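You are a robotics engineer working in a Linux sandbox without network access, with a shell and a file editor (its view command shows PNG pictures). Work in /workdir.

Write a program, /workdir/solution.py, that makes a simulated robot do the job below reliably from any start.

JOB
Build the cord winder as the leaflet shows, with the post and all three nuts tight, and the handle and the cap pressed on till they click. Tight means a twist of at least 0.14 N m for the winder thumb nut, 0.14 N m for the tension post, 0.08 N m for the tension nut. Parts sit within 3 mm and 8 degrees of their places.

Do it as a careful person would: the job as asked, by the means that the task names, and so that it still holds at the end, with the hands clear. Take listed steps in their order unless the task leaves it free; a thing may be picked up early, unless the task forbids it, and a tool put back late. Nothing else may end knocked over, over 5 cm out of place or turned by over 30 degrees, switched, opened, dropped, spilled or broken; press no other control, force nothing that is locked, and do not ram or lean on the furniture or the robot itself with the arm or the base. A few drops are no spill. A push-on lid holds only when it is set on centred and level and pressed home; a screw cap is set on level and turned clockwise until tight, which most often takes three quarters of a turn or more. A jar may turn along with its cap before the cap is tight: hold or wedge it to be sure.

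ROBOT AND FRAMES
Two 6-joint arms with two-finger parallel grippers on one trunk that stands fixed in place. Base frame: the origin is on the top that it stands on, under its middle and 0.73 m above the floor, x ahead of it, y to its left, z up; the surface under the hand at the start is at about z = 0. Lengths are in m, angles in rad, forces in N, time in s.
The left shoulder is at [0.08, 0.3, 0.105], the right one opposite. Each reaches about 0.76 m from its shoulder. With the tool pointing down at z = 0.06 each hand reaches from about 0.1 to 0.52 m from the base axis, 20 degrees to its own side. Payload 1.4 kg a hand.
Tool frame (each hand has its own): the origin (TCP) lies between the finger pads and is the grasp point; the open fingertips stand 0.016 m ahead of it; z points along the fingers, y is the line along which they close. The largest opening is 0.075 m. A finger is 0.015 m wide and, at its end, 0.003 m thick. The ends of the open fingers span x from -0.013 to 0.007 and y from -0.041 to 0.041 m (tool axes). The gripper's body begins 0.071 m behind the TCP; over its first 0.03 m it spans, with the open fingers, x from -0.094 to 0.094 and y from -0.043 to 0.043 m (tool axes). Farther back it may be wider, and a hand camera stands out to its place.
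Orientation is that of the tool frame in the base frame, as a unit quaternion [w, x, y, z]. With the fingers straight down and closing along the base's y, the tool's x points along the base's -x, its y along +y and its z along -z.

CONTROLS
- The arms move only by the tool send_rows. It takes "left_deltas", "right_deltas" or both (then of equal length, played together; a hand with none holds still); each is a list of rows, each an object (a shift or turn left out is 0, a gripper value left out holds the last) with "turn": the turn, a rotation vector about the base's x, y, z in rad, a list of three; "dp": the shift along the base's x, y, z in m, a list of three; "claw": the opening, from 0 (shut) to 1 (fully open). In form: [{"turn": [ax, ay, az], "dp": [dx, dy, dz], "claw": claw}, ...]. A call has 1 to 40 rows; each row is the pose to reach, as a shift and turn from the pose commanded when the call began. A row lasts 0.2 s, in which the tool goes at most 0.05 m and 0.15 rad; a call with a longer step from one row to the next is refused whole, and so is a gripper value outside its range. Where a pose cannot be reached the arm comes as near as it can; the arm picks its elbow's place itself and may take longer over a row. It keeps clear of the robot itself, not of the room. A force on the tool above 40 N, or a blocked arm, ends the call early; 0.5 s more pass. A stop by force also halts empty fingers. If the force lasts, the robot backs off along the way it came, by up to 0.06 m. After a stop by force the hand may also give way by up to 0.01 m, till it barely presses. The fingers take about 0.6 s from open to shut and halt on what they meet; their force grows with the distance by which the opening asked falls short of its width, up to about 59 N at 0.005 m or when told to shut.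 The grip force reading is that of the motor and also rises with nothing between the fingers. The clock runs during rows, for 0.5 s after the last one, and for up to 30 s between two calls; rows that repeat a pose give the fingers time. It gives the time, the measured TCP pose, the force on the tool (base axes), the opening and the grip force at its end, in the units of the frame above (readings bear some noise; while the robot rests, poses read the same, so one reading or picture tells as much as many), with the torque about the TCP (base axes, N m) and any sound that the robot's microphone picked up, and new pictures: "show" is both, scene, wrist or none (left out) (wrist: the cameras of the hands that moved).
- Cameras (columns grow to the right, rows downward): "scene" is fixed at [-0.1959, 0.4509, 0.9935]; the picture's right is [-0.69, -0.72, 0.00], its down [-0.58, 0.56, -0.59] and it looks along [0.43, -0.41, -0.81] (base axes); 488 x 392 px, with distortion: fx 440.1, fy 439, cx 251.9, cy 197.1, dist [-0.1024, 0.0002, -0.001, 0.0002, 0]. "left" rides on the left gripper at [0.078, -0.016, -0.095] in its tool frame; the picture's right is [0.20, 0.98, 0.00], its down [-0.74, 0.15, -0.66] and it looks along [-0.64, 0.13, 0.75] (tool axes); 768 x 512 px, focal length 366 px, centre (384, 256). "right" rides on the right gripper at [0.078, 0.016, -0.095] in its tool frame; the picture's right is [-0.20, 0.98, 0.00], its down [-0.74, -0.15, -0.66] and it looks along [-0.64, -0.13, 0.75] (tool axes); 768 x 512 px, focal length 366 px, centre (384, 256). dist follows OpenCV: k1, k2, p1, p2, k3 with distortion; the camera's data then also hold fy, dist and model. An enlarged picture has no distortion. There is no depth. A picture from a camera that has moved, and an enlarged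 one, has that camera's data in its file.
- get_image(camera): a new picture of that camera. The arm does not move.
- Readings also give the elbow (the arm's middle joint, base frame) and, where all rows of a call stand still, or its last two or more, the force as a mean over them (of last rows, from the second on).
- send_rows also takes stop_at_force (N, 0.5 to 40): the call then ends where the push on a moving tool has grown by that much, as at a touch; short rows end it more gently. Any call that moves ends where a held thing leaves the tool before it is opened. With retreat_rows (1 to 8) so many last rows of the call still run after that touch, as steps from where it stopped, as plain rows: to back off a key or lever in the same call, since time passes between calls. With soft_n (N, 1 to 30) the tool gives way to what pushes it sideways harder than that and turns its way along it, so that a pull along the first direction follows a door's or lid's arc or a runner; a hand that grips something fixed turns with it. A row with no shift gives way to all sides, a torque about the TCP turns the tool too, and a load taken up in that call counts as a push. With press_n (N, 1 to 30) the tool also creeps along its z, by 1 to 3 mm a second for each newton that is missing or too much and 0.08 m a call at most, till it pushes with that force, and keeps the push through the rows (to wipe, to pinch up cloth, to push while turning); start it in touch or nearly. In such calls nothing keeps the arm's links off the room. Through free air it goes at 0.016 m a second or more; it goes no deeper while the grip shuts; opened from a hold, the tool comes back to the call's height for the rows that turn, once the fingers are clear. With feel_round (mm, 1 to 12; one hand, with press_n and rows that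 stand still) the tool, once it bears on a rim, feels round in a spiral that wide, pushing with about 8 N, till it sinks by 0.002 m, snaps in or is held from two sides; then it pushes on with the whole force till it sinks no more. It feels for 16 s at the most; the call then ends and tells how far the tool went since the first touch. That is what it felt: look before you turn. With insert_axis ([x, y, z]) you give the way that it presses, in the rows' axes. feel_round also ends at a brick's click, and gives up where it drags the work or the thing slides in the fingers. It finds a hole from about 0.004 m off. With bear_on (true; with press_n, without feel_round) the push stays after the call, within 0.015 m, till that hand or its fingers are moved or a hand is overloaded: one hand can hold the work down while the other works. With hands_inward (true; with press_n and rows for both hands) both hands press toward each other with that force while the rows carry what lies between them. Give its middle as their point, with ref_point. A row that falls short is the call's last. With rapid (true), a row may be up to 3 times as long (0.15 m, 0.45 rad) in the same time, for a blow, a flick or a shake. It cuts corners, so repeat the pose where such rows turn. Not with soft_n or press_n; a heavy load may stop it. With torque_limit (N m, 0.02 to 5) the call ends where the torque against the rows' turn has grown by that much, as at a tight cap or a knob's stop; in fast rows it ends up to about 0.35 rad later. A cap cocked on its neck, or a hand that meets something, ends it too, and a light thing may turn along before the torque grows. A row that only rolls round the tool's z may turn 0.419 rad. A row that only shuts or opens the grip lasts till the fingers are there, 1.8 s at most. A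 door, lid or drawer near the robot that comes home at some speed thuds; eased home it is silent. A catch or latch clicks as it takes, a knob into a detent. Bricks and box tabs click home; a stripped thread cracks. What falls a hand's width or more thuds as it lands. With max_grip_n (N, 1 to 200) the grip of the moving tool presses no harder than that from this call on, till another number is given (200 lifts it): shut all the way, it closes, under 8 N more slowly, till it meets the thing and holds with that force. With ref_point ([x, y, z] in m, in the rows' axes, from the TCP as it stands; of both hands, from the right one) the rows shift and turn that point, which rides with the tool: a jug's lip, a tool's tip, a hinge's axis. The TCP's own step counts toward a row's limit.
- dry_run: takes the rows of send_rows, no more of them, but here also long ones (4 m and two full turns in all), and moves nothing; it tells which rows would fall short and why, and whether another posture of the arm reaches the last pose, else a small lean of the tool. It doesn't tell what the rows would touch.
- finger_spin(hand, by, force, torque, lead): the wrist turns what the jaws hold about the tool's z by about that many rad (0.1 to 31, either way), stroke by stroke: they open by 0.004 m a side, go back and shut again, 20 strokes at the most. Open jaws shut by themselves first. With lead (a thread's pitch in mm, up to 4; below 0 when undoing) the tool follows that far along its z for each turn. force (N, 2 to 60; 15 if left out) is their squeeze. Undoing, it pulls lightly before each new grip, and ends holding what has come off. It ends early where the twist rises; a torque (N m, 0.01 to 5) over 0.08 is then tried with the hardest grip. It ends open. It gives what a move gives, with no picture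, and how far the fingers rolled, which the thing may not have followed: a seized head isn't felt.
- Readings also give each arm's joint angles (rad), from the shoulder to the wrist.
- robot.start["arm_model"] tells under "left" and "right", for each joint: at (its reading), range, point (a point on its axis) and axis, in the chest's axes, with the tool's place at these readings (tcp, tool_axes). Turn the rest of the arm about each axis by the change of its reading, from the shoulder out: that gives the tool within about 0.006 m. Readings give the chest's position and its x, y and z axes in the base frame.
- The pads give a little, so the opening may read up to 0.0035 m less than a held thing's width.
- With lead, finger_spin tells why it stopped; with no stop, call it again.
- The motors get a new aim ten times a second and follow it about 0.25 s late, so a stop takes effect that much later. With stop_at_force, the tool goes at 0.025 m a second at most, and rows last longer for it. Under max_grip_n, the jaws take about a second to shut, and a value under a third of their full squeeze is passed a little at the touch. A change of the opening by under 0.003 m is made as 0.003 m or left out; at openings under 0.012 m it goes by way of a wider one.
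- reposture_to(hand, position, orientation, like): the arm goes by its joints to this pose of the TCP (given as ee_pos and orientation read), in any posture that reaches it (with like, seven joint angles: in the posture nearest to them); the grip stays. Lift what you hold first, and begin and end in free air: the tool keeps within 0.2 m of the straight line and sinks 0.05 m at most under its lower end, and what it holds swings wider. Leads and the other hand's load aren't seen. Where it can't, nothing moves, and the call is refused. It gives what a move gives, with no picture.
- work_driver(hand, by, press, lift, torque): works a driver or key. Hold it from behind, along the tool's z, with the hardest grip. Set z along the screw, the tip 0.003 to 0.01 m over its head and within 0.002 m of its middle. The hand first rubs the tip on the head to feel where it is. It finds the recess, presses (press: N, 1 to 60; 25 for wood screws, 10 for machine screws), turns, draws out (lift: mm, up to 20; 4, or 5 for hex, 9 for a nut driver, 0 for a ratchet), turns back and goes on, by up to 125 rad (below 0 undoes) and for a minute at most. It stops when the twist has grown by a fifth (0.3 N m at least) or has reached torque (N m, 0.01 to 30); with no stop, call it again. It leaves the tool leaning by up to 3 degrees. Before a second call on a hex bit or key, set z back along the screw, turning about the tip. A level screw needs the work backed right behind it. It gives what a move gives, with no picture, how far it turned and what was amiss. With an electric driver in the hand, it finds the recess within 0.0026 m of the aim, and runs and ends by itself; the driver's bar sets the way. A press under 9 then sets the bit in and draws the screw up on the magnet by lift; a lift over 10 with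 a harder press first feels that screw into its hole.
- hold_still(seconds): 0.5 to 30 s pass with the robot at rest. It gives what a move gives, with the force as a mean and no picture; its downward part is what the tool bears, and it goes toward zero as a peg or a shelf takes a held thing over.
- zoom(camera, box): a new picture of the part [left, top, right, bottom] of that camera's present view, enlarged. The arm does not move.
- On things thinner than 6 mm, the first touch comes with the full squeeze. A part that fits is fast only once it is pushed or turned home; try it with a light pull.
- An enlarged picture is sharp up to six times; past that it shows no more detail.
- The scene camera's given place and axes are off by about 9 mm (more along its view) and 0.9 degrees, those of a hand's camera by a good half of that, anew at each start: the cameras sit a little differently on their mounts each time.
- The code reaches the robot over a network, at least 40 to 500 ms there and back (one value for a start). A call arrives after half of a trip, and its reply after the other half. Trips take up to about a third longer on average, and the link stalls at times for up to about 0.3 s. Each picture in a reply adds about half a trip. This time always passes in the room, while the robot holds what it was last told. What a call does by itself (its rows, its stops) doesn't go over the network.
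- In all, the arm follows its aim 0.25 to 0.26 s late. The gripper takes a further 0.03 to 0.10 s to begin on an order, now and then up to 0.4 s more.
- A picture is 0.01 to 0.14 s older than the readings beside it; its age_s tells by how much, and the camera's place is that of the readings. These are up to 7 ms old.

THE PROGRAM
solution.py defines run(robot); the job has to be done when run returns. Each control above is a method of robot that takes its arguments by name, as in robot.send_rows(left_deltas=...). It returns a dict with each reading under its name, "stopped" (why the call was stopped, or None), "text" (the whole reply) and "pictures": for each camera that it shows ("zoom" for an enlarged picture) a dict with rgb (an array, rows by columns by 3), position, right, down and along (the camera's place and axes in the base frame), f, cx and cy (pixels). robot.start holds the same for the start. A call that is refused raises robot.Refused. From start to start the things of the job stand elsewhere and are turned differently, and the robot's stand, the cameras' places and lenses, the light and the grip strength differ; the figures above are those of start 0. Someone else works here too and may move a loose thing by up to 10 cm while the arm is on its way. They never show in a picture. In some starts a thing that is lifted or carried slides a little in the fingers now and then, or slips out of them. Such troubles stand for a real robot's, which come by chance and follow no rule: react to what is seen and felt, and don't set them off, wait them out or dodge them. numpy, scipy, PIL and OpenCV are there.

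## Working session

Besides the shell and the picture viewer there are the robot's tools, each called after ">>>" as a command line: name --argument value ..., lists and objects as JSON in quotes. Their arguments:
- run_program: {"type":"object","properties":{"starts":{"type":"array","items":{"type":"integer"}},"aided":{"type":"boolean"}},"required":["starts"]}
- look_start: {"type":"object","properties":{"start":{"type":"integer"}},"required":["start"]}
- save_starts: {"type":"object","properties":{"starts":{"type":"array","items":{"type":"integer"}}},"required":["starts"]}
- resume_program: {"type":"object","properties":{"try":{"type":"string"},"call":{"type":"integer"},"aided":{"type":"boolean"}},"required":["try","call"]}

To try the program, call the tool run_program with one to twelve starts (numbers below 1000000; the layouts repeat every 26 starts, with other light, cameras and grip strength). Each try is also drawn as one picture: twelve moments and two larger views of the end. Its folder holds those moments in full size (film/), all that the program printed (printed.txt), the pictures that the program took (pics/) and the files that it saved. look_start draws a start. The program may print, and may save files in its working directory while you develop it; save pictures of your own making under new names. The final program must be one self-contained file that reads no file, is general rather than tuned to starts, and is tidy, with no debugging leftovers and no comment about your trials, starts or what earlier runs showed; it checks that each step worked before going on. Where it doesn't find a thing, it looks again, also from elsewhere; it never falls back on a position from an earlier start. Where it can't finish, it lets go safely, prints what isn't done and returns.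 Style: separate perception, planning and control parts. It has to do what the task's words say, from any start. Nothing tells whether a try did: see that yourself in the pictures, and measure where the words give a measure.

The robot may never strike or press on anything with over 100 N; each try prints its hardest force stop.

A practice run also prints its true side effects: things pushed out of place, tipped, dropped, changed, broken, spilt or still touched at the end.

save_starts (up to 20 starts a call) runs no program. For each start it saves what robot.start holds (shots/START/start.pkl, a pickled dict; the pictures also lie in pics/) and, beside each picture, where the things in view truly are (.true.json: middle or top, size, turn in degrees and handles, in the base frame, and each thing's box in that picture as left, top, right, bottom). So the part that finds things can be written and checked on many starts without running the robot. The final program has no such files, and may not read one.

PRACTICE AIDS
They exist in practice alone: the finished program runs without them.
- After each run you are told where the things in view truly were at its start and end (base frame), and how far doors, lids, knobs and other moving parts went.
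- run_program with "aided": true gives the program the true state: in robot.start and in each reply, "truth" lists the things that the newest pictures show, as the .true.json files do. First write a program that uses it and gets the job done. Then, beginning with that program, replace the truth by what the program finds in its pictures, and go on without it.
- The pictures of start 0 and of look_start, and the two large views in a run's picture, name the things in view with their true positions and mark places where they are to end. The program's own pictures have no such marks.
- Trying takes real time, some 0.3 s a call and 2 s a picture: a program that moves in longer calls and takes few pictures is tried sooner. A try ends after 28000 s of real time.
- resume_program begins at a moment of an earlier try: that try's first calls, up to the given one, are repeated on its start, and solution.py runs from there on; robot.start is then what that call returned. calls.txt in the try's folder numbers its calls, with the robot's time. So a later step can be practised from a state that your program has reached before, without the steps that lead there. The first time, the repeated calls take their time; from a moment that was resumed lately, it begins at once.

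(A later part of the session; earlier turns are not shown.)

```bash
cd /workdir; cat src/f_scanning.py
```

```text
# ======================================================================================
# Perception: what lies on the table
# ======================================================================================

def grown(mask, pixels):
    """A mask widened by some pixels, or narrowed if they are fewer than none."""
    disc = cv2.getStructuringElement(cv2.MORPH_ELLIPSE, (2 * abs(int(pixels)) + 1,) * 2)
    return (cv2.dilate if pixels > 0 else cv2.erode)(mask.astype(np.uint8), disc) > 0


def tones_against_table(view):
    """A view's tones less those of the table; the grey fingers tell what the table looks like in this light."""
    tones = view.picture.tones()
    fingers = grown(view.picture.paint(np.zeros(tones.shape[:2], np.uint8), *view.hand_parts[0]), -4)
    table, samples = np.median(tones[fingers], axis=0) + np.float32([0.74, 0.12, 0.28]), tones[::6, ::6].reshape(-1, 3)
    for reach in (0.1, 0.06):
        near = samples[np.linalg.norm((samples - table) * [0.2, 1, 1], axis=1) < reach]
        table = np.median(near, axis=0) if len(near) > 200 else table
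    return tones - table


def even_ground(tones, region, tone, leeway):
    """Where in a region the tones are those of a ground that changes only slowly about a tone."""
    def near(reference, reach):
        away = tones - reference
        return region & (np.hypot(away[..., 1], away[..., 2]) < reach * leeway) & (away[..., 0] > -0.7) & (away[..., 0] < 0.6)

    weights = near(tone, 1.4).astype(np.float32)[..., None]
    sums = cv2.blur(np.concatenate([tones * weights, weights], -1), (81, 81))
    return near((sums[..., :3] + 0.02 * tone) / (sums[..., 3:] + 0.02), 1.0)


@functools.lru_cache(2)
def face_and_features(mesh):
    """The top face of the plate or the board, and what stands on it."""
    slab, *features = mesh.solids
    return Mesh(np.concatenate([slab[2:] - [0, 0, 0.1], slab[2:]])[[1, 0, 2, 3]]), Mesh(*features, *[LETTERING] * (mesh is PLATE))


class Scan:
    """A wide view, taken apart into bare ground, known things and what is strange."""

    def __init__(self, view):
        self.view, self.tones = view, tones_against_table(view)
        self.hand = view.hand_mask(view.picture, 7)
        slopes = sum(cv2.Sobel(self.tones, cv2.CV_32F, *order, scale=1 / 8) ** 2 for order in ((1, 0), (0, 1))).sum(-1)
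        self.sharp = slopes > 0.035 ** 2 + 12 * np.median(slopes[::4, ::4])
        self.table = grown(grown(even_ground(self.tones, ~self.hand, np.zeros(3, np.float32), 0.07) & ~self.sharp, -3), 3)
        self.known = self.strange = self.blind = np.zeros_like(self.hand)
        self.colours = {}

    def outline(self, mesh, T):
        return self.view.picture.paint(np.zeros(self.hand.shape, np.uint8), mesh, inv(self.view.camera) @ T) > 0

    def coloured(self, kind):
        """Where the picture has the colour of a kind of part."""
        if kind.tone.tobytes() not in self.colours:
            hues, hue = self.tones[..., 1:], kind.tone[1:]
            away = hues - np.clip(hues @ hue / (hue @ hue), 1, 1.3)[..., None] * hue
            alike = np.hypot(away[..., 0], away[..., 1]) < 0.09 + 0.3 * np.linalg.norm(hue)
            self.colours[kind.tone.tobytes()] = alike & (np.abs(self.tones[..., 0] - kind.tone[0]) < 0.6) & ~self.table
        return self.colours[kind.tone.tobytes()]

    def scale(self, point):
        """Pixels to a metre at a point."""
        return self.view.picture.f / max(apply(inv(self.view.camera), point)[2], 0.05)

    def explain_fixture(self, fixture):
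        """Note where the plate or the board shows bare, and where its own edges blind the scan to parts of its hue."""
        margin = 2 + 2.5 * MM * self.scale(fixture.middle)
        face, features = (self.outline(mesh, fixture.pose) for mesh in face_and_features(fixture.mesh))
        inside = grown(face, -margin) & ~grown(features, margin) & ~self.hand
        edges = grown(self.outline(fixture.mesh, fixture.pose), margin) & ~inside
        if inside.sum() >= 200:
            tone = np.median(self.tones[inside], axis=0)
            hues, hue = self.tones[..., 1:], tone[1:]
            away = hues - np.clip(hues @ hue / (hue @ hue), 0, 1)[..., None] * hue
            edges &= np.hypot(away[..., 0], away[..., 1]) < 0.13
            self.known = self.known | even_ground(self.tones, inside, tone, 0.1) & ~self.sharp
        self.known, self.blind = self.known | edges, self.blind | edges

    def hidden(self, things):
        """What the hand, its arm and the tall fixtures hide."""
        mask = self.outline(UPPER_ARM, self.view.arm.links(self.view.q)[1])
        for thing in things:
            if thing.mesh in (SHOULDER, TRUNK_FOOT, POLE, LEAFLET, CONE, FOLDED_ARM):
                mask |= self.outline(thing.mesh, thing.pose)
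        return grown(mask, 6) | self.hand

    def explain(self, part):
        """Strike a part off what is strange."""
        self.known = self.known | grown(self.outline(part.mesh, part.pose), 3 + 3.5 * MM * self.scale(part.middle))
        self.strange = self.strange & ~self.known

    def compare(self, things, tabletop):
        """Mark as strange what none of the things explains; tabletop holds the search grid's cells on the table."""
        for thing in things:
            if thing.kind:
                self.explain(thing)
            elif thing.mesh in (PLATE, BOARD):
                self.explain_fixture(thing)
        ground = self.view.on_level(np.indices(self.hand.shape[::-1]).T, 5 * MM)
        strange = tabletop[SEARCH_GRID.index(ground)] & ~self.table & ~self.hidden(things) & ~self.known
        self.strange = grown(grown(grown(strange, 2), -4), 2)

    def plain(self, part, things):
        """Where a part is not hidden by the hand or by another thing."""
        covers = [self.outline(mesh, self.view.camera @ T) for mesh, T in hiding(self.view, things, part.middle, part.mesh.size)
                  if mesh not in (PLATE, BOARD) and np.linalg.norm(apply(T, mesh.centre)) < self.distance(part.middle) + 20 * MM]
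        return ~self.hand & ~np.any(covers, axis=0)

    def distance(self, point):
        return np.linalg.norm(point - self.view.camera[:3, 3])

    def lacks(self, part, things):
        """Whether the place of a part is in plain view and has nothing of its colour."""
        if self.distance(part.middle) > 0.5 or not self.view.picture.contains(self.view.pixels(part.middle), 25):
            return False
        place = grown(self.outline(part.mesh, part.pose), 6 * MM * self.scale(part.middle))
        plain = place & self.plain(part, things) & ~self.hidden(things)
        return plain.sum() > 0.8 * place.sum() and (plain & self.coloured(part.kind)).sum() < 0.03 * place.sum()

    def has_colour(self, part, things):
        """Whether what can be seen of a fitted part has its colour."""
        inside = self.outline(part.mesh, part.pose) & self.plain(part, [thing for thing in things if thing.middle[2] > part.middle[2]])
        DEV.say('  colour', inside.sum(), self.coloured(part.kind)[inside].mean() if inside.any() else 0)  #DEV
        return inside.any() and self.coloured(part.kind)[inside].mean() > 0.25

    def leads(self, blob):
        """The kinds of part that a patch of the picture may show, each with the point at which to look for it."""
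        found = {}
        for kind in dict.fromkeys(KIT):
            piece = (blob & self.coloured(kind)).astype(np.float32)
            left, top, width, height = cv2.boundingRect(piece.astype(np.uint8))
            scale = self.scale(self.view.on_level([left + width / 2, top + height / 2], 10 * MM))
            if piece.sum() > (0.12 * kind.mesh.size ** 2 + 10e-6) * scale ** 2 and max(width, height) < 0.17 * scale:
                pixel = cv2.minMaxLoc(cv2.stackBlur(piece, (2 * int(1.3 * kind.mesh.size * scale) + 1,) * 2))[3]
                found[kind] = self.view.on_level(pixel, 5 * MM + kind.mesh.centre[2] / 2)
        return found

    def bears_out(self, part, support):
        """Whether a fitted part fills a patch of its own colour that ends at its outline and is strange enough."""
        inside, scale = self.outline(part.mesh, part.pose) & ~self.hand, self.scale(part.middle)
        around = grown(inside, 4 + 5 * MM * scale) & ~grown(inside, 2 + 1.5 * MM * scale)
        coloured = self.coloured(part.kind)
        if not inside.any():
            return False
        DEV.share = np.array([coloured[inside].mean(), self.strange[inside].mean(), (coloured & ~self.known)[around].mean()])  #DEV
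        needed = (0.15 if support > 0.5 else 0.3) if part.kind in (HANDLE, CORE, POST) else 0.55
        needed = max(needed * (1 - self.blind[inside].mean()), 0.15)
        return coloured[inside].mean() > 0.4 and self.strange[inside].mean() > needed and (coloured & ~self.known)[around].mean() < 0.3


def blobs_of(mask):
    """The connected patches of a mask, the largest first."""
    count, labels, stats, _ = cv2.connectedComponentsWithStats(mask.astype(np.uint8))
    return [labels == i for i in sorted(range(1, count), key=lambda i: -stats[i, cv2.CC_STAT_AREA])[:30]]


def tabletop_of(bare):
    """The cells of the search grid that lie on the table, from those that were seen bare."""
    patches = blobs_of(grown(grown(bare, -2), 2))
    cells = np.argwhere(np.any([patch for patch in patches if patch.sum() > 0.2 * patches[0].sum()], axis=0))
    hull = cv2.convexHull(cells[:, ::-1].astype(np.int32))
    return grown(cv2.fillConvexPoly(np.zeros(bare.shape, np.uint8), hull, 1), -2)


def possible_cones(stand, bare, tabletop):
    """The foremost places beside the leaflet at which cones of cord may stand, as the table was not seen bare there."""
    covered = (ndimage.distance_transform_edt(~bare) * SEARCH_GRID.pitch > 41 * MM) & grown(tabletop, 30)
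    cones = []
    for x in np.r_[-625:-264:30, 265:720:20]:
        points = apply(stand, lattice([x], np.arange(-15, 110, 5), [0]) * MM)
        cones += [upright(*point[:2]) for point in points[covered[SEARCH_GRID.index(points)]][:1]]
    return cones


def likely_parts(view, picture, leads, things, guesses):
    """The parts of the leads' kinds that fit an enlarged picture, and their supports, the likeliest first."""
    fits = [(fit, kind) for kind, point in leads.items()
            for fit in search_part(view, picture, kind, point, 9 * MM + 0.4 * kind.mesh.size, things, guesses)[:1]
            if fit.support > kind.clarity + 0.05 * (guesses is leaning_guesses) and fit.visible > 0.7]
    fits.sort(key=lambda item: -item[0].evidence)
    fits = [(fit, kind) for fit, kind in fits if fit.support > fits[0][0].support - 0.1]
    DEV.fits = {kind: fit for fit, kind in fits}  #DEV
    return [(Thing(kind.mesh, view.camera @ fit.pose, kind), fit.support) for fit, kind in fits]


class Poll:
    """How a part lies, as several views tell it."""

    def __init__(self, kind):
        self.kind, self.votes = kind, []

    def alike(self, a, b):
        agreement = a[:3, 2] @ b[:3, 2]
        return (abs(agreement) if self.kind.reversible else agreement) > 0.95 and (self.kind is not CRANK or a[:3, 0] @ b[:3, 0] > 0.95)

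    def add(self, view, fits, weight):
        fresh = []
        for fit in fits:
            T = view.camera @ fit.pose
            if fit.support > 0.33 and not any(self.alike(T, other) for other, _ in fresh):
                fresh.append((T, weight * (fit.support - 0.27) * max(fit.evidence, 0) / max(fits[0].evidence, 1e-9)))
        self.votes += fresh

    def result(self):
        """The likeliest pose, and by how much it leads."""
        totals = [sum(weight for other, weight in self.votes if self.alike(T, other)) + 1e-3 * own for T, own in self.votes]
        best = self.votes[int(np.argmax(totals))][0]
        rivals = [total for (T, _), total in zip(self.votes, totals) if not self.alike(T, best)]
        return best @ self.kind.flip if self.kind.reversible and best[2, 2] < 0 else best, max(totals) - max(rivals, default=0.0)
```

```bash
cd /workdir; cat src/i_survey.py; sed -n 100,180p runs/034_start190/calls.txt | cut -c1-150
```

```text
class Survey:
    """Keeps the things in the room in step with what the cameras show, and searches for missing parts."""

    POINTS = lattice(np.arange(-0.15, 0.85, 0.03), np.arange(-0.9, 0.8, 0.03), [5 * MM])

    def __init__(self, rig, stand, views):
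        self.rig, self.room, self.stand = rig, rig.room, stand
        self.bare = self.tabletop = np.zeros(SEARCH_GRID.shape, bool)
        self.mounted, self.riddles, self.last_known, self.just_gone, self.doubted = set(), [], {}, set(), None
        for view in views:
            self.chart(Scan(view))
        self.seek_board(views)

    def loose(self, kind=None):
        """The parts that are not on the plate's spindles, or those of one kind."""
        return [thing for thing in self.room.things if thing.kind and kind in (None, thing.kind) and thing not in self.mounted]

    def missing(self):
        known = [thing.kind for thing in self.room.things if thing is not self.doubted]
        return {kind for kind in KIT if known.count(kind) < KIT.count(kind)}

    def surplus(self, kind):
        """How many more parts of a kind are thought to be there than the kit holds."""
        return sum(thing.kind is kind for thing in self.room.things) - KIT.count(kind)

    def weed_out(self, kinds):
        """Forget the loose parts of those kinds of which there are too many; the real ones are then sought anew."""
        for part in [part for part in self.loose() if part.kind in kinds and self.surplus(part.kind) > 0]:
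            DEV.say('  weeded', part.kind.name, part.middle * 1e3)  #DEV
            self.forget(part)

    def forget(self, part):
        self.last_known[part.kind] = part.middle
        self.just_gone.add(part.kind)
        self.mounted.discard(part)
        if part in self.room.things:
            self.room.things.remove(part)

    def lost_near(self, kind, point):
        """Whether a part of a kind is missing that was last known to be over a point."""
        return kind in self.missing() and kind in self.last_known and np.linalg.norm((self.last_known[kind] - point)[:2]) < 15 * MM

    def seek_board(self, views):
        place = None if self.room.of_shape(BOARD) else find_board(views)
        if place is not None:
            self.room.put(BOARD, place)
            self.rig.calibration.guess(BOARD, place)

    def chart(self, scan):
        """Note where the table is bare, and from that how far it reaches and where the cones stand."""
        near = SEARCH_GRID.distance_to(scan.view.camera[:3, 3]) < 1.6 * scan.view.camera[2, 3]
        self.bare = self.bare | grown(scan.view.from_above(scan.table.astype(np.float32), SEARCH_GRID) > 0.9, -1) & near
        if grown(self.bare, -2).any():
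            self.tabletop = tabletop_of(self.bare)
            under_arms = np.any([SEARCH_GRID.distance_to(arm.kinematics.origin) < 0.16 for arm in self.rig.arms.values()], axis=0)
            self.room.put(CONE, *possible_cones(self.stand, grown(self.bare, 1) | under_arms, self.tabletop))

    def notice(self, arm, view):
        """Forget the parts that a view shows to be gone, and find those that are missing. Gives the scan."""
        self.seek_board([view])
        self.rig.sight_marks(view)
        scan = Scan(view)
        self.chart(scan)
        for part in self.loose():
            if scan.lacks(part, self.rig.room_of(arm).without(part).things):
                DEV.say('  gone', part.kind.name, part.middle * 1e3)  #DEV
                self.forget(part)
        if self.missing():
            scan.compare(self.rig.room_of(arm).things, self.tabletop)
        blobs = blobs_of(scan.strange)
        while blobs and self.missing():
            blob = blobs.pop(0) & scan.strange
            part = self.identify(arm, scan, blob)
            if part:
                self.admit(part)
                scan.explain(part)
                blobs[:0] = blobs_of(grown(grown(blob & scan.strange, -2), 2))
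        return scan

    def identify(self, arm, scan, blob):
        """The part that a patch of a view shows, or None; a patch that may be a missing part is kept as a riddle."""
        view, leads = scan.view, scan.leads(blob)
        wanted = {kind: point for kind, point in leads.items() if kind in self.missing() and self.may_hold_part(point[None])[0]}
        if not wanted:
            return None
        point = np.mean(list(leads.values()), axis=0)
        direction = unit(view.camera[:3, 3] - point)
        if scan.distance(point) < 0.5 and direction[2] > 0.45:
            radius = max(np.linalg.norm(at - point) + 1.3 * kind.mesh.size for kind, at in leads.items()) + 10 * MM
            picture = arm.enlarged(view, point, radius)
            whole = not (grown(blob, 3) & scan.hand).any() and view.picture.contains(view.pixels(point), 30)
            for guesses, choice in [(resting_guesses, leads), (leaning_guesses, wanted)][:1 + whole]:
                for part, support in likely_parts(view, picture, choice, self.room.things, guesses):
                    DEV.found(scan, part, guesses, self.is_new(part))  #DEV
                    if scan.bears_out(part, support) and self.is_new(part) and (part.kind in wanted or support > 0.42):
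                        return part
        DEV.say('  riddle', point * 1e3, [k.name.split()[-1] for k in wanted], int(blob.sum() / (scan.scale(point) * MM) ** 2))  #DEV
        self.riddles.append((point, set(wanted), direction))
        return None

    def is_new(self, part):
        """Whether a part is neither known already nor stuck in something else."""
        others = Room(thing for thing in self.room.things if thing.kind or thing.mesh in (TRUNK_FOOT, SHOULDER))
        known = any(np.linalg.norm(other.middle - part.middle) < 0.9 * part.mesh.size for other in self.loose(part.kind))
        return not known and not others.fills(part)

    def admit(self, part):
        """Take in a part that has been found; smaller ones that would be stuck in it were mistaken."""
        for other in self.loose():
            if other.mesh.size < part.mesh.size and Room([part]).fills(other):
                self.forget(other)
        self.room.things.append(part)

    def may_hold_part(self, points):
        """Which of the points lie on the open table and within reach."""
        reach = np.min([np.linalg.norm(points - arm.kinematics.origin, axis=1) for arm in self.rig.arms.values()], 0)
        tall = Room(self.room.of_shape(SHOULDER, TRUNK_FOOT, LEAFLET, BEHIND_LEAFLET))
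        return (reach < 0.8) & (tall.gaps(points, 0.0, MM) > 0) & grown(self.tabletop, 20)[SEARCH_GRID.index(points)]

    def outlooks(self, arm):
        """High postures over the table, and how well each of them shows each of the survey's points."""
        q = self.rig.postures[arm.side][:3000]
        hands = arm.model.hand(q)[:, :3, 3]
        q = q[self.tabletop[SEARCH_GRID.index(hands)] & (hands[:, 2] > 0.11)]
        shown = [np.clip(sharpness(self.rig.last_view[arm.side], batch, self.POINTS) * 4 - 2.7, 0, 1).astype(np.float16)
                 for batch in np.array_split(q, 30)]
        return q, np.vstack(shown)

    def interest(self, near):
        """How likely a missing part is at each of the survey's points."""
        cells = SEARCH_GRID.index(self.POINTS)
        likely = np.where(self.tabletop[cells], np.where(grown(self.bare, -1)[cells], 0.15, 1.0), 0.3)
        if near is not None:
            likely = 0.01 * likely + 2 * np.exp(-(np.linalg.norm((self.POINTS - near)[:, :2], axis=1) / 0.11) ** 2)
        return self.may_hold_part(self.POINTS) * likely

    def look_about(self, outlooks, interest):
        """Take the view that shows most of what is of interest, and lose interest in what it showed."""
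        gains = {arm: shown.astype(np.float32) @ interest * (1.3 if arm is self.rig.working else 1) for arm, (_, shown) in outlooks.items()}
        for arm in sorted(gains, key=lambda arm: -gains[arm].max(initial=0)):
            q, shown = outlooks[arm]
            route = first_reachable(self.rig.body(arm, Rig.NARROW), arm.q, q[np.argsort(-gains[arm])[:400]])
            if route:
                self.rig.use(arm)
                arm.move(route, claw=Rig.NARROW)
                scan = self.notice(arm, self.rig.look(arm))
                plain = scan.view.from_above(np.float32(~scan.hidden(self.rig.room_of(arm).things)), SEARCH_GRID)
                interest *= 1 - shown[np.abs(q - route[-1]).sum(1).argmin()] * (0.3 + 0.6 * plain[SEARCH_GRID.index(self.POINTS)])
                return

    def solve_riddle(self, kinds, visited):
        """Look closely at the patch that was most often taken for one of the kinds. Tells whether there was one."""
        def beside(point, riddles):
            return [riddle for riddle in riddles if np.linalg.norm((riddle[0] - point)[:2]) < 25 * MM]

        riddles = [riddle for riddle in self.riddles if riddle[1] & kinds and len(beside(riddle[0], visited)) < 2
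                   and not any(part.kind in riddle[1] and np.linalg.norm(part.middle - riddle[0]) < part.mesh.size for part in self.loose())]
        if not riddles:
            return False
        point = max(riddles, key=lambda riddle: min(len(beside(riddle[0], riddles)), 4) - 5 * len(beside(riddle[0], visited)))[0]
        self.riddles = [riddle for riddle in self.riddles if np.linalg.norm((riddle[0] - point)[:2]) >= 25 * MM]
        avoid = [direction for _, _, direction in beside(point, visited)]
        try:
            arm, view = self.rig.look_at(point, 45 * MM, avoid)
        except OutOfSight:
            return False
        visited.append((point, kinds, unit(view.camera[:3, 3] - point)))
        self.notice(arm, view)
        return True

    def search(self, kinds, near=None, views=30):
        """Look about till none of the kinds is missing, beginning near a point if one is given."""
        outlooks = {arm: self.outlooks(arm) for arm in self.rig.arms.values()}
        interest, visited = self.interest(near), []
        for count in range(views):
            wanted = set(kinds) & self.missing()
            if not wanted:
                break
            DEV.say(' search', count, [k.name.split()[-1] for k in wanted], 'interest %.1f' % interest.sum())  #DEV
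            if count == 15:
                self.weed_out(KIT)
            if count < (6 if near is None else 0) or count % 3 == 2 or not self.solve_riddle(wanted, visited):
                self.look_about(outlooks, interest)

    def track_down(self):
        """Search near where they were for the parts that have lately gone."""
        while self.just_gone:
            kind = self.just_gone.pop()
            if kind in self.missing():
                self.search([kind], self.last_known[kind], 9)

    def question(self, part):
        """Search for one more part of the same kind; if there is one, the first was mistaken."""
        self.doubted = part
        try:
            self.search([part.kind], views=14)
        finally:
            self.doubted = None
        if self.surplus(part.kind) > 0:
            self.forget(part)

    def inspect(self, part):
        """Look closely at a loose part to learn just how it lies. Tells whether it is there."""
        kind, poll, avoid = part.kind, Poll(part.kind), []
        for _ in range(4):
            lying = kind.blind and abs(part.pose[2, 2]) < 0.5
            try:
                arm, view = self.rig.look_at(part.middle, part.mesh.size, avoid, part.pose[:3, 2] if lying else None)
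            except OutOfSight:
                break
            avoid.append(unit(view.camera[:3, 3] - part.middle))
            self.notice(arm, view)
            if part not in self.room.things:
                return False
            picture, others = arm.enlarged(view, part.middle, part.mesh.size + 16 * MM), self.room.without(part).things
            fits = search_part(view, picture, kind, part.middle, 16 * MM, others)
            if not fits or fits[0].support < 0.45 or at_rest(view, kind, view.camera @ fits[0].pose, others) is None:
                fits += search_part(view, picture, kind, part.middle, 12 * MM, others, leaning_guesses)
            fits = sorted((fit for fit in fits if fit.visible > 0.5), key=lambda fit: -fit.evidence)
            unsure = fits and kind.blind and abs(bore_contrast(picture, kind, fits[0].pose)[1]) < 0.3
            poll.add(view, fits, 0.1 if unsure else 1.0)
            DEV.inspected(view, part, fits, poll)  #DEV
            if poll.votes:
                part.pose, lead = poll.result()
                if lead > 0.12:
                    return True
        if sum(weight for _, weight in poll.votes) < 0.15:
            self.forget(part)
        return part in self.room.things
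100 276.3 s zoom
101 278.8 s zoom
102 280.1 s zoom
103 280.9 s zoom
104 287.4 s send_rows
105 289.5 s send_rows
106 289.9 s get_image
107 290.7 s zoom
108 298.4 s send_rows
109 298.8 s get_image
110 299.7 s zoom
111 302.6 s zoom
112 305.1 s zoom
113 308.2 s zoom
114 312.7 s send_rows
115 313.0 s get_image
116 313.9 s zoom
117 314.7 s zoom
118 321.2 s send_rows
119 321.6 s get_image
120 322.5 s zoom
121 325.4 s zoom
122 330.9 s send_rows
123 331.3 s get_image
124 337.3 s send_rows
125 342.1 s send_rows
126 342.4 s get_image
127 343.3 s zoom
128 348.9 s send_rows
129 351.0 s send_rows
130 351.4 s get_image
131 353.9 s send_rows
132 358.2 s send_rows
133 358.6 s get_image
134 359.5 s zoom
135 365.0 s send_rows
136 369.2 s send_rows
137 369.6 s get_image
138 374.3 s send_rows
139 378.7 s send_rows
140 379.1 s get_image
141 380.0 s zoom
142 384.9 s send_rows
143 385.2 s get_image
144 386.1 s zoom
145 392.7 s send_rows
146 393.1 s get_image
147 399.1 s send_rows
148 401.8 s send_rows
149 402.1 s get_image
150 402.9 s zoom
151 407.3 s send_rows
152 407.7 s get_image
153 413.4 s send_rows
154 413.8 s get_image
155 419.1 s send_rows
156 419.4 s get_image
157 420.3 s zoom
158 424.7 s send_rows
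159 425.0 s get_image
160 425.9 s zoom
161 432.0 s send_rows
162 436.5 s send_rows
163 436.9 s get_image
164 437.7 s zoom
165 443.2 s send_rows
166 443.6 s get_image
167 450.2 s send_rows
168 454.6 s send_rows
169 455.0 s get_image
170 455.9 s zoom
171 459.6 s send_rows
172 460.0 s get_image
173 460.8 s zoom
174 467.9 s send_rows
175 471.4 s send_rows
176 471.8 s get_image
177 476.2 s send_rows
178 481.9 s send_rows
179 482.3 s get_image
180 486.5 s send_rows
```

```bash
cd /workdir; cat src/g_planning.py
```

```text
# ======================================================================================
# Planning: free space, routes, grasps and places
# ======================================================================================

LEANS = np.array([0, 8, 16, 24, 30, 33, 36, 40, 45, 50, 56, -8, -16, -24, -32, -37, -41, -45, -50, -54, -58]) * DEG
CLEAR_SIGHT = unit([0, -0.38, 1])  # in a hand camera's axes: midway between the fingertips and the picture's edge


class Room:
    """The table and everything that is known to stand on it."""

    HORIZON = 30 * MM

    def __init__(self, things=()):
        self.things = list(things)

    def without(self, *things):
        return Room(thing for thing in self.things if thing not in things)

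    def of_shape(self, *meshes):
        return [thing for thing in self.things if thing.mesh in meshes]

    def put(self, mesh, *poses):
        """Let the things of one shape be those at the given poses."""
        self.things = [thing for thing in self.things if thing.mesh is not mesh] + [Thing(mesh, T) for T in poses]

    def gaps(self, centres, radii, horizon):
        """The gap between each sphere and the nearest thing, as far as a horizon."""
        gaps, radii = np.full(len(centres), horizon), np.broadcast_to(radii, len(centres))
        squares = np.einsum("ij,ij->i", centres, centres)
        for thing in self.things:
            middle, reach = thing.middle, thing.mesh.size + horizon
            near = np.flatnonzero(squares - 2 * np.einsum("ij,j->i", centres, middle) + middle @ middle < (radii + reach) ** 2)
            if len(near):
                distances = thing.mesh.distance(apply(inv(thing.pose), centres[near])) - radii[near]
                gaps[near] = np.minimum(gaps[near], distances)
        return gaps

    def gaps_of(self, spheres):
        """For each set of spheres (x, y, z, radius), the least gap to a thing."""
        return self.gaps(spheres[..., :3].reshape(-1, 3), spheres[..., 3].ravel(), self.HORIZON).reshape(spheres.shape[:-1]).min(-1)

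    def clearance(self, spheres):
        """The same, counting the table too."""
        return np.minimum(self.gaps_of(spheres), (spheres[..., 2] - spheres[..., 3]).min(-1))

    def fills(self, part):
        """Whether things take up much of the place of a part."""
        return np.mean(self.gaps(apply(part.pose, part.kind.skin[:, :3]), 0.0, MM) < -1.5 * MM) > 0.3


TRUNK = Room([Thing(TRUNK_FOOT, np.eye(4)), Thing(POLE, pose(18 * MM * EX, rot(-18 * DEG * EY)))])


def placed_spheres(poses, spheres):
    centres = apply_each(poses, spheres[:, :3])
    return np.concatenate([centres, np.broadcast_to(spheres[:, 3:], (*centres.shape[:-1], 1))], -1)


def backed_off(hand, lift, draw=0.0):
    """A hand's pose raised by lift and drawn back along its fingers."""
    return shifted(hand, lift * EZ - draw * hand[..., :3, 2])


class Body:
    """One arm in the room, with its fingers at some gap and perhaps a load, given as spheres in the hand's frame."""

    LEVERS = np.array([0.45, 0.45, 0.4, 0.25, 0.2, 0.14])
    FOLDS = np.array([[-0.2, 0.12, -0.12, 0.0], [-0.62, 0.42, -0.1, 0.0]])
    MARGIN, JOINT_MARGIN = 16 * MM, 0.04
    # The leeways that a route keeps, the most careful first, and how they have to grow with the distance from its ends.
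    LEEWAYS, GROWTH = np.array([[16, 90, 10], [16, 16, 10], [4, 4, 2]]) * MM, np.array([0.15, 0.6, 0.15])

    def __init__(self, arm, room, gap, load=None):
        self.arm, self.room = arm, room
        self.spheres = hand_spheres(gap) if load is None else np.vstack([hand_spheres(gap), load])

    def spheres_at(self, links, hand):
        spheres = [placed_spheres(links[..., i, :, :], group) for i, group in ARM_SPHERES.items()]
        return np.concatenate([*spheres, placed_spheres(hand, self.spheres)], -2)

    def gaps(self, q):
        """The gap to things and the height over the table. The robot also keeps the arm, as read, off its trunk."""
        spheres, kinematics = self.spheres_at(self.arm.links(q), self.arm.hand(q)), self.arm.kinematics
        gaps = self.room.gaps_of(spheres)
        if np.any(np.abs(q[..., 0]) > 1.1):
            read = self.spheres_at(kinematics.links(q), kinematics.forward(q))
            gaps = np.minimum(gaps, np.where((off := TRUNK.gaps_of(read)) < Room.HORIZON, off - 7 * MM, off))
        return gaps, (spheres[..., 2] - spheres[..., 3]).min(-1)

    def clearance(self, q):
        return np.minimum(*self.gaps(q))

    def leeways(self, q):
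        """The gap to things, the height over the table and the distance from the arm's own limits."""
        return np.stack([*self.gaps(q), self.arm.kinematics.margin(q) / 4], -1)

    def reaches(self, q):
        return self.arm.kinematics.margin(q) > self.JOINT_MARGIN

    def reaches_beyond(self, hand, leeway):
        """Whether the arm can stretch past a pose of the hand by some times a leeway."""
        outward = unit((hand[:3, 3] - self.arm.kinematics.origin) * [1, 1, 0])
        return self.reaches(self.arm.solve(shifted(hand, 3 * leeway * outward)))

    def approach_cost(self, hands, lift, draw=0.0, needed=0.0):
        """What it costs to come to each of the hand's poses, along the fingers by draw and then down by lift.

        It is infinite where it cannot be done."""
        way = [backed_off(hands, height) for height in (0, *np.arange(6 * MM, lift, 12 * MM), lift)]
        way += [backed_off(hands, lift, share * draw) for share in (0.5, 1) if draw]
        q = self.arm.solve(np.stack(way, 1))
        margins = self.arm.kinematics.margin(q).min(1)
        costs, able = np.full(len(hands), np.inf), margins > self.JOINT_MARGIN
        if able.any():
            able[able] = self.clearance(q[able, 0]) > needed
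        if able.any():
            gaps = self.clearance(q[able, 1:]).min(1)
            tight = np.maximum(1 - gaps / (7 * MM), 0)
            costs[able] = np.where(gaps > needed, 0.1 / margins[able] + 4 * tight ** 2, np.inf)
        return costs

    def distances(self, these, those):
        return np.linalg.norm((these[:, None] - those) * self.LEVERS, axis=-1)

    def between(self, a, b):
        return np.linspace(a, b, int(np.linalg.norm((b - a) * self.LEVERS) / (12 * MM)) + 3)[1:-1]

    def shaft(self, q):
        """A posture and those straight above it, as far as the hand can rise without coming nearer to anything."""
        shaft, least = [q], min(self.clearance(q) - 1.5 * MM, self.MARGIN)
        for top in self.arm.solve(np.array([shifted(self.arm.hand(q), lift * MM * EZ) for lift in (25, 50, 75, 110)])):
            if not self.reaches(top) or self.clearance(np.vstack([self.between(q, top), top])).min() < least:
                break
            shaft.append(top)
        return np.array(shaft)

    def stopovers(self, shaft, count):
        """Postures by which to leave a shaft: with the shoulder raised, with the arm folded, and some by chance."""
        top = shaft[-1]
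        reach = max(np.linalg.norm((self.arm.hand(top)[:3, 3] - self.arm.kinematics.origin)[:2]), 0.2)
        raised = [top - np.eye(6)[1] * lift * MM / reach for lift in (45, 100, 170)]
        folded = [top + share * np.r_[0, fold - top[1:5], 0] for fold, share in zip(self.FOLDS[[0, 0, 1]], (0.45, 1, 1))]
        chance = np.random.default_rng(0).normal(0, [0.25, 0.2, 0.2, 0.3, 0.3, 0.7], (count, 6))
        return np.vstack([raised, folded, folded[-1] * (np.arange(6) < 5), np.resize([top, *raised, *folded], chance.shape) + chance])

    def route(self, start, goal, thorough=True):
        """Joint angles to pass through, the goal included, or None. An arm at its limit may stay so for a while."""
        shafts = [self.shaft(q) for q in (start, goal)]
        at_limit = np.minimum(self.LEEWAYS[1:], [np.inf, np.inf, self.leeways(start)[2] - MM])
        stages = [(self.LEEWAYS[0], 0)] + [(leeways, 14) for leeways in (*self.LEEWAYS, *at_limit[at_limit[:, 2] < 2 * MM]) if thorough]
        return next(filter(None, (self.connect(shafts, *stage) for stage in stages)), None)

    def connect(self, shafts, wanted, count):
        """The shortest route between the feet of two shafts that keeps the wanted leeways, or None."""
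        ends, goal = np.vstack(shafts), len(shafts[0])
        floors = self.leeways(ends) - 1.5 * MM

        def is_clear(q):
            needed = (floors + self.distances(q, ends)[..., None] * self.GROWTH).min(1)
            return (self.leeways(q) >= np.minimum(needed, wanted)).all(1)

        @functools.cache
        def is_open(a, b):
            q = self.between(nodes[a], nodes[b])
            in_shaft = a == 0 and b < goal or b == goal and goal < a < len(ends)
            return in_shaft or all(is_clear(batch).all() for batch in (q[::4], q))

        nodes = np.vstack([self.stopovers(shaft, count) for shaft in shafts])
        nodes = np.vstack([ends, nodes[is_clear(nodes)]])
        lengths = self.distances(nodes, nodes) + 30 * MM
        while (onward := dijkstra(lengths, indices=goal, return_predecessors=True)[1])[0] >= 0:
            path = [0]
            while path[-1] != goal:
                path.append(onward[path[-1]])
            closed = next((leg for leg in zip(path, path[1:]) if not is_open(*leg)), None)
            if closed is None:
                return list(nodes[path[1:]])
            lengths[closed] = lengths[closed[::-1]] = np.inf
        return None


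class Grasp:
    """A pose of the hand in a part's frame, and the width of the part between the fingers."""

    PAD, THIN = np.array([0, 0, 10 * MM]), 6 * MM
    ROOM_TO_TAKE, ROOM_TO_LEAVE, OVER_GROUND = (13 * MM, 7 * MM), 6 * MM, 1.5 * MM

    def __init__(self, kind, hand, width, cost=0.0):
        self.kind, self.hand, self.width, self.cost = kind, hand, width, cost

    @property
    def lean(self):
        """The angle between the fingers and the part's downward axis."""
        return np.pi - tilt_of(self.hand)

    @property
    def span(self):
        """The gap that open fingers need; more than the width where they stand askew to the part."""
        return self.width + 22 * MM * (abs(self.hand[2, 1]) > 0.2)

    @property
    def load(self):
        return placed_spheres(inv(self.hand), self.kind.skin)

    @property
    def key(self):
        """The same for grasps that differ only by a turn that the part allows."""
        rows = self.hand[:3] if self.kind.sides else self.hand[2]
        return (self.width, *np.round(rows * [15, 15, 15, 300]).ravel())

    @classmethod
    def centred(cls, hand):
        """The hand's pose once the fingers have brought the part's axis midway between them."""
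        pad = apply(hand, cls.PAD)
        hand = turned(hand, swing_between(hand[:3, 1], hand[:3, 1] * [1, 1, 0]), pad)
        return shifted(hand, -(pad @ hand[:3, 1]) * hand[:3, 1])

    def closed(self, hand=None):
        """The grasp once the fingers have closed from this or another pose."""
        return Grasp(self.kind, self.centred(self.hand if hand is None else hand), self.width, self.cost)


def closing_directions(part, waist, awkward):
    R = part.pose[:3, :3]
    if part.kind.sides:
        directions = [R @ heading(angle * DEG) for angle in part.kind.sides[waist]]
        return [d for d in directions if abs(d[2]) < 0.5]
    level = np.cross(R[:, 2], EZ)
    if np.linalg.norm(level) > 0.55:
        rolls = [0, 18, -18, 30, -30, 42, -42][:7 if part.kind.waists[waist, 0] < Grasp.THIN / 2 else 3]
        variants = lattice([0, 30, -30], rolls) * DEG if awkward else [(0, 0)]
        return [rot(skew * EZ) @ rot(roll * R[:, 2]) @ unit(sign * level) for sign in (1, -1) for skew, roll in variants]
    directions = [unit(np.cross(R[:, 2], heading(angle))) for angle in full_circle(24)]
    return [d for d in directions if abs(d[2]) < 0.3]


def grasps_of(part, ground=0.0, awkward=False):
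    """The ways in which the fingers fit round a part over a ground; awkward ones turn it or hold it off centre."""
    kind, T, grasps = part.kind, part.pose, []
    back, rise = inv(T), T[2, 2]
    asides = np.array([0, 3, -4, 5.5] if awkward and abs(rise) > 0.8 else [0]) * MM
    for waist, (radius, low, high) in enumerate(kind.waists):
        if 2 * radius < Grasp.THIN and not awkward:
            continue
        heights = [low + 6 * MM] if rise > 0.8 else [high - 6 * MM] if rise < -0.8 else np.linspace(low + 5 * MM, high - 3 * MM, 3)
        if kind.reversible and abs(rise) < 0.8:
            heights = [*heights[::2], *(kind.height - heights[::2])]
        for closing in closing_directions(part, waist, awkward):
            down = -T[:3, 2] * np.sign(rise) if abs(rise) > 0.8 else unit(closing * closing[2] - EZ)
            for lean in LEANS:
                along = rot(closing * lean) @ down
                R = np.c_[np.cross(closing, along), closing, along]
                for height, aside in itertools.product(heights, asides):
                    hand = back @ pose(apply(T, height * EZ) - R @ (Grasp.PAD + aside * EX), R)
                    if rise > 0.6:
                        hand = shifted(hand, max(low - apply(hand, FINGER_TIP)[:, 2].min(), 0) * EZ)
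                    lowest = apply(T @ hand, FINGER_TIP)[:, 2].min() - abs(closing[2]) * (radius + 8 * MM)
                    hand = shifted(hand, max(ground + Grasp.OVER_GROUND - lowest, 0) * back[:3, 2])
                    cost = 2.0 * waist + (lean / (50 * DEG)) ** 2 + 6 * abs(closing[2]) + 4 * abs(hand[2, 1])
                    grasps.append(Grasp(kind, hand, 2 * radius, cost + (aside / (3 * MM)) ** 2))
    return grasps


def room_below(part, grasp, gap, ground):
    """How far open fingers could sink from a grasp before they meet the ground or a ledge of the part."""
    tips = apply(part.pose @ grasp.hand, np.vstack([FINGER_TIP + sign * (gap / 2 + 1.5 * MM) * EY for sign in (1, -1)]))
    depths = [depth for depth in np.arange(0, 6, 0.5) * MM if part.mesh.distance(apply(inv(part.pose), tips - depth * EZ)).min() < 0]
    return min([tips[:, 2].min() - ground, *depths])


class Taking:
    """A grasp that an arm can come down on, with the gap to which it opens and the force with which it presses down."""

    LIFT, DRAW = 15 * MM, 23 * MM

    def __init__(self, arm, grasp, gap, cost, press=0.0):
        self.arm, self.grasp, self.gap, self.cost, self.press = arm, grasp, gap, cost, press


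def takings_of(arm, room, part, grasps, leeway=0.0):
    """The grasps that the arm can make even if it is off to any side by a leeway, the cheapest first."""
    found, others = [], room.without(part)
    offsets = np.array([pose(leeway * heading(angle)) for angle in full_circle(6)])
    for span in {grasp.span for grasp in grasps}:
        waiting = [grasp for grasp in grasps if grasp.span == span]
        for extra, spare in enumerate(Grasp.ROOM_TO_TAKE):
            if not waiting:
                break
            gap = min(span + spare, FULL_OPENING)
            hands = part.pose @ np.array([grasp.hand for grasp in waiting])
            body = Body(arm, others, gap)
            costs = body.approach_cost(hands, Taking.LIFT, Taking.DRAW)
            for i in np.flatnonzero(costs < np.inf):
                if (part.mesh.distance(apply(waiting[i].hand, hand_spheres(gap)[:, :3])).min() < 1.5 * MM
                        or others.clearance(placed_spheres(hands[i], hand_spheres(waiting[i].width))) < -MM
                        or leeway and others.gaps_of(placed_spheres(offsets @ hands[i], hand_spheres(gap))).min() < 0
                        or leeway and not body.reaches_beyond(hands[i], leeway)):
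                    costs[i] = np.inf
            found += [Taking(arm, g, gap, g.cost + cost + 1.5 * extra) for g, cost in zip(waiting, costs) if cost < np.inf]
            waiting = [g for g, cost in zip(waiting, costs) if cost > 2]
    return sorted(found, key=lambda taking: taking.cost)


def shove_along(arm, room, part, ground, way, on_top, leeway):
    """The Taking behind or on top of a part from which the shut fingers can slide it along a way, or None."""
    leans, rolls = lattice([0, 14, 26, 34, 38, 42, 46, 50, 53, 56, 59], np.arange(-105, 106, 15)).T * DEG
    hands = upright(0, 0, 0, azimuth(part.middle - arm.kinematics.origin)) @ hinged(twist(EY), -leans) @ hinged(twist(EZ), rolls)
    hands = hands @ pose(rotation=Kinematics.TOOL[:3, :3])
    spheres, forward = hand_spheres(0.0), unit(way)
    tips = placed_spheres(hands, spheres[spheres[:, 2] > 14 * MM])
    hands[:, :3, 3] = [*part.middle[:2], ground + Grasp.OVER_GROUND] - np.c_[tips[..., :2].mean(1), (tips[..., 2] - tips[..., 3]).min(1)]
    gap, step = (MM, MM * EZ) if on_top else (4 * MM, -2 * MM * forward)
    stuck = np.arange(len(hands))
    while len(stuck := stuck[Room([part]).gaps_of(placed_spheres(hands[stuck], spheres)) < gap]):
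        hands[stuck, :3, 3] += step
    body = Body(arm, room.without(part), 0.0)
    costs = (body if on_top else Body(arm, room, 0.0)).approach_cost(hands, Taking.LIFT, Taking.DRAW)
    costs += 3 * leans + 1 - np.abs(hands[:, :3, 1] @ forward)
    for i in np.argsort(costs)[:np.isfinite(costs).sum()]:
        q = arm.solve(np.array([shifted(hands[i], share * way) for share in np.linspace(0, 1.1, 12)]))
        if body.reaches(q).all() and body.reaches_beyond(hands[i], leeway) and body.clearance(q).min() > -0.5 * MM:
            return Taking(arm, Grasp(part.kind, inv(part.pose) @ hands[i], 0.0), 0.0, costs[i], 4.0 * on_top)
    return None


class Goal:
    """Poses in which a part may be left, each with a cost, and the lift from which it has to come down on them."""

    def __init__(self, poses, costs, lift):
        self.poses, self.costs, self.lift = poses, np.broadcast_to(costs, len(poses)), lift

    def best(self, arm, room, grasp, needed=0.0):
        """The cost and the pose of the best way to leave a part so held, with a gap that is needed to other things."""
        hands = self.poses @ grasp.hand
        leans = np.pi - tilt_of(hands)
        costs = np.where(leans < 65 * DEG, self.costs + 2 * (leans / (50 * DEG)) ** 2, np.inf)
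        body, least, best = Body(arm, room, grasp.width + Grasp.ROOM_TO_LEAVE), np.inf, None
        for batch in np.array_split(np.argsort(costs), len(costs) // 60 + 1):
            batch = batch[costs[batch] < least]
            if len(batch):
                totals = costs[batch] + body.approach_cost(hands[batch], self.lift, needed=needed)
                if totals.min() < least:
                    least, best = totals.min(), self.poses[batch[totals.argmin()]]
        return least, best


def strains_at(arms, spots):
    """How hard it is for each of the arms to work at each of the spots."""
    return np.array([((np.linalg.norm((spots - arm.kinematics.origin)[:, :2], axis=1) - 0.31) / 0.14) ** 4 for arm in arms])


def ways_to_ease(room, arms, part):
    """The level shifts by which a part is free to slide to a roomier or nearer place, the best first."""
    ways = np.array([[0, 0, 0], *(length * MM * heading(angle) for angle in full_circle(24) for length in (25, 45, 65, 85))])
    poses = np.array([[shifted(part.pose, share * way) for share in np.linspace(0, 1, 12)] for way in ways])
    gaps = room.gaps_of(placed_spheres(poses, part.kind.skin))
    rolling = (1 - np.abs(unit(ways) @ part.pose[:3, 2])) * (abs(part.pose[2, 2]) < 0.5)
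    around = room.gaps(part.middle + ways, 0.0, 70 * MM)
    costs = strains_at(arms, part.middle + ways).min(0) + 10 * (1 - around / (70 * MM)) ** 2
    good = (gaps.min(1) > min(gaps[0, 0], 2 * MM) - 1.5 * MM) & (costs < costs[0] - 0.5)
    return ways[good][np.argsort((costs + 2 * rolling)[good])]


def free_spots(room, ground, arms, part, count=8):
    """Roomy places within the outline of ground points that one of the arms reaches with ease, and their costs."""
    faces = ConvexHull(ground[:, :2]).equations
    spots = lattice(np.arange(0.1, 0.62, 0.02), np.arange(-0.56, 0.57, 0.02), [8 * MM])
    spots = spots[(spots[:, :2] @ faces[:, :2].T + faces[:, 2]).max(1) < 0]
    gaps = room.gaps(spots, part.kind.radius, 70 * MM)
    costs = np.where(gaps > 14 * MM, (1 - gaps / (70 * MM)) ** 2 * 6, np.inf) + np.linalg.norm(spots - part.middle, axis=1)
    strains = strains_at(arms, spots)
    costs, chosen = costs + np.min(strains, 0), []
    ranks = costs + 2.0 * (np.max(strains, 0) > 1.5)
    while len(chosen) < count and ranks.min() < 14:
        chosen.append((spots[ranks.argmin()] * [1, 1, 0], costs[ranks.argmin()]))
        distances = np.linalg.norm(spots - spots[ranks.argmin()], axis=1)
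        ranks = np.where(distances < 0.05, np.inf, ranks + 1.5 * (distances < 0.15))
    return chosen


class Layover:
    """Places on the table where a part can be left, no further from upright than it is, each with a cost."""

    TURNS, LIFT = hinged(twist(EZ), full_circle(12)), 35 * MM

    def __init__(self, part, spots, shaky=False):
        self.kind = kind = part.kind
        most = max(tilt_of(part.pose), min(tilt_of(rest) for rest in kind.rests if not self.is_shaky(rest))) + 25 * DEG
        self.rests = [self.settled(kind, rest) for rest in kind.rests if tilt_of(rest) < most and (shaky or not self.is_shaky(rest))]
        self.places = np.array([shifted(self.TURNS, spot) for spot, _ in spots]).reshape(-1, 4, 4)
        self.costs = [np.repeat([cost + 12 * self.is_shaky(rest) for _, cost in spots], len(self.TURNS)) for rest in self.rests]

    def is_shaky(self, rest):
        return not self.kind.stands and abs(rest[2, 2]) > 0.9

    @staticmethod
    def settled(kind, T):
        """The pose on the table with its middle over the origin and the axis of a round part leaning toward x."""
        if not kind.sides:
            T = turned(T, -azimuth(T[:3, 2]) * EZ)
        return kind.grounded(shifted(T, -apply(T, kind.mesh.centre)), 0.0)

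    def look_ahead(self, rooms, goal_for):
        """Add to each place what it costs to take the part on from there; rooms holds the room of each arm."""
        for rest, costs in zip(self.rests, self.costs):
            grasps = {grasp.key: grasp for grasp in grasps_of(Thing(self.kind.mesh, rest, self.kind))}.values()
            grasps = [g for g in grasps if Room().clearance(placed_spheres(rest @ g.hand, hand_spheres(g.width))) > MM]
            onward = np.full(len(costs), np.inf)
            for arm, room in rooms.items():
                ways = [(g.cost + goal_for(g).best(arm, room, g)[0], g) for g in grasps]
                for cost, g in sorted((way for way in ways if way[0] < np.inf), key=lambda way: way[0])[:10]:
                    body = Body(arm, room, min(g.width + Grasp.ROOM_TO_TAKE[0], FULL_OPENING))
                    onward = np.minimum(onward, cost + body.approach_cost(self.places @ rest @ g.hand, Taking.LIFT, Taking.DRAW, MM))
            onward = onward.reshape(-1, len(self.TURNS))
            if abs(rest[2, 2]) > 0.98 and not self.kind.sides:
                onward[:] = onward.min(1, keepdims=True)
            costs += (onward + sum(np.isinf(np.roll(onward, step, 1)) for step in (1, -1))).ravel()
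        return self

    def goal_for(self, grasp):
        """The poses for a part so held: in a rest, or so near it that it drops into it."""
        kind, closing, poses, totals = self.kind, grasp.hand[:3, 1], [np.eye(4)[None]], [[np.inf]]
        for rest, costs in zip(self.rests, self.costs):
            tilts = [tilt_of(rest), np.pi - tilt_of(rest)][:1 + kind.reversible]
            downs = [-rest[2, :3]] if kind.sides else [rot(unit(closing * [1, 1, 0]) * sign * tilt) @ -EZ for tilt in tilts
                                                       for sign in ((1, -1) if np.sin(tilt) > 0.1 else (1,))]
            for down in downs:
                lean = angle_between(down, grasp.hand[:3, 2])
                slacks = (0, 4, -4, 8, -8) if lean > 35 * DEG and not self.is_shaky(rest) else (0,)
                for slack in slacks if abs(down @ closing) < 0.2 and lean < 60 * DEG else ():
                    T = pose(rotation=rot(swing_between(rot(closing * slack * DEG) @ down, -EZ)))
                    if angle_between(T[:3, :3] @ grasp.hand[:3, 2], -EZ) < min(lean + 1e-3, 54 * DEG):
                        poses.append(self.places @ self.settled(kind, T))
                        totals.append(costs + (slack / 5) ** 2)
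        return Goal(np.concatenate(poses), np.concatenate(totals), self.LIFT)


def plan_transfer(rooms, takings, goal_for):
    """The cheapest of the takings, counting the way to leave the part; goal_for gives the Goal for a grasp."""
    best, least, known = None, np.inf, {}
    for taking in takings:
        if taking.cost >= least:
            break
        held = taking.grasp.closed()
        key = taking.arm.side, held.key
        if key not in known:
            known[key] = goal_for(held).best(taking.arm, rooms[taking.arm], held)[0]
        if taking.cost + known[key] < least:
            best, least = taking, taking.cost + known[key]
    return least, best


def plan_fetching(rooms, part, takings, goal_for, spots):
    """The first move toward a goal: a taking, and the layover on the table that it leads to, if one is needed."""
    plans, layover = [], None
    for moves in range(1, 5):
        cost, taking = plan_transfer(rooms, takings, goal_for)
        plans.append((cost + 2 * moves, taking, layover))
        if min(plan[0] for plan in plans) < 7 + 6 * moves or not takings or not spots or moves == 4:
            break
        layover = Layover(part, spots, shaky=True).look_ahead(rooms, goal_for)
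        goal_for = layover.goal_for
    DEV.cost = min(plan[0] for plan in plans)  #DEV
    return min(plans, key=lambda plan: plan[0])[1:]


def random_postures(arm, count=28000):
    """Joint angles with the hand well over the table and its camera looking down."""
    low, high = [-2.0, -0.7, -0.85, -1.7, -0.9, -1.95], [2.0, 1.15, 0.8, -0.08, 0.9, 1.95]
    q = np.random.default_rng(1).uniform(low, high, (count, 6))
    hands = np.concatenate([arm.hand(batch) for batch in np.array_split(q, 20)])
    return q[(hands[:, 2, 3] > 0.09) & (hands[:, 2, 3] < 0.42) & ((hands @ arm.mount)[:, 2, 2] < -0.45)]


def sharpness(view, q, points):
    """For each posture and point, the pixels to a millimetre of table; zero where the camera would not see it."""
    cameras = view.arm.camera(q)
    seen = apply_each(inv(cameras), points)
    pixels = view.picture.project(seen)
    u, v = np.clip(pixels, 0, view.picture.bounds[1]).astype(int).transpose(2, 0, 1)
    clear = view.picture.contains(pixels, 20) & (seen[..., 2] > 0.05) & ~view.hand_mask(view.picture, 16)[v, u]
    distances = np.linalg.norm(seen, axis=-1)
    steepness = (cameras[:, None, 2, 3] - points[:, 2]) / distances
    return clear * (steepness > 0.45) * view.picture.f * MM / distances * np.sqrt(np.abs(steepness))


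def viewing_postures(body, start, point, radius, avoid=(), axis=None):
    """Joint angles that give a near, slanting and unhindered view of a point, the best first.

    avoid: directions not to look from. axis: a level direction along which to look, if it can be done."""
    arm = body.arm
    lean, side, roll, distances = lattice([-0.5, -0.25, 0, 0.25, 0.5, 0.8], [-0.6, -0.3, 0, 0.3, 0.6], np.linspace(-1.9, 1.9, 9),
                                          [0.19, 0.23, 0.28, 0.35]).T
    hands = upright(*point, azimuth(point - arm.kinematics.origin)) @ hinged(twist(EY), -lean) @ hinged(twist(EX), side)
    hands = hands @ hinged(twist(EZ), roll) @ pose(rotation=Kinematics.TOOL[:3, :3])
    targets = apply(arm.mount, CLEAR_SIGHT * distances[:, None])
    hands[:, :3, 3] -= np.einsum("nij,nj->ni", hands[:, :3, :3], targets)
    q = arm.solve(hands)
    able = body.reaches(q) & (hands[:, 2, 3] > 0.08)
    q, distances, directions = q[able], distances[able], unit((hands[able] @ arm.mount)[:, :3, 3] - point)
    costs = (np.arccos(directions[:, 2]) / (38 * DEG) - 1) ** 2 * 3 + 8 * np.abs(distances - 4.2 * radius)
    costs += np.linalg.norm((q - start) * Body.LEVERS, axis=1)
    for direction in avoid:
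        costs += 4 * np.maximum(directions @ direction - 0.5, 0)
    if axis is not None:
        costs += 8 * np.maximum(0.55 - np.abs(directions @ axis), 0)
    lines = point + directions[:, None] * np.linspace(radius + 12 * MM, 0.17, 12)[:, None]
    gaps = body.room.gaps(lines.reshape(-1, 3), 0.0, Room.HORIZON).reshape(-1, 12).min(1)
    return q[np.argsort(costs + 3 * np.maximum(1 - gaps / min(radius, 15 * MM), 0))]


def screwing_arcs(body, hand, axis, needed):
    """The unbroken ranges of turns about a vertical axis through which the hand can go, each as lowest and highest."""
    turns = np.arange(-6.3, 6.3, 0.05)
    q = body.arm.solve(hinged(twist(EZ, axis), turns) @ hand)
    free = body.arm.kinematics.margin(q) > 0.05
    free[free] = body.clearance(q[free]) > needed
    return [(turns[span][0], turns[span][-1]) for span, in ndimage.find_objects(ndimage.label(free)[0])]


def arc_nearest(arcs, least=40 * DEG):
    """Of the arcs that are not shorter than least, the one nearest to no turn at all, or None."""
    return min((arc for arc in arcs if arc[1] - arc[0] > least), key=lambda arc: max(arc[0], -arc[1]), default=None)


def first_reachable(body, start, postures):
    """The route to the first of the postures that is clear of everything and can be got to, or None."""
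    clear = []
    for batch in np.array_split(postures, len(postures) // 60 + 1):
        if len(batch) and len(clear) < 8:
            clear += list(batch[(body.clearance(batch) > Body.MARGIN + 4 * MM) & body.reaches(batch)])
    tries = [(q, False) for q in clear[:8]] + [(q, True) for q in clear[:1]]
    return next(filter(None, (body.route(start, *goal) for goal in tries)), None)
```

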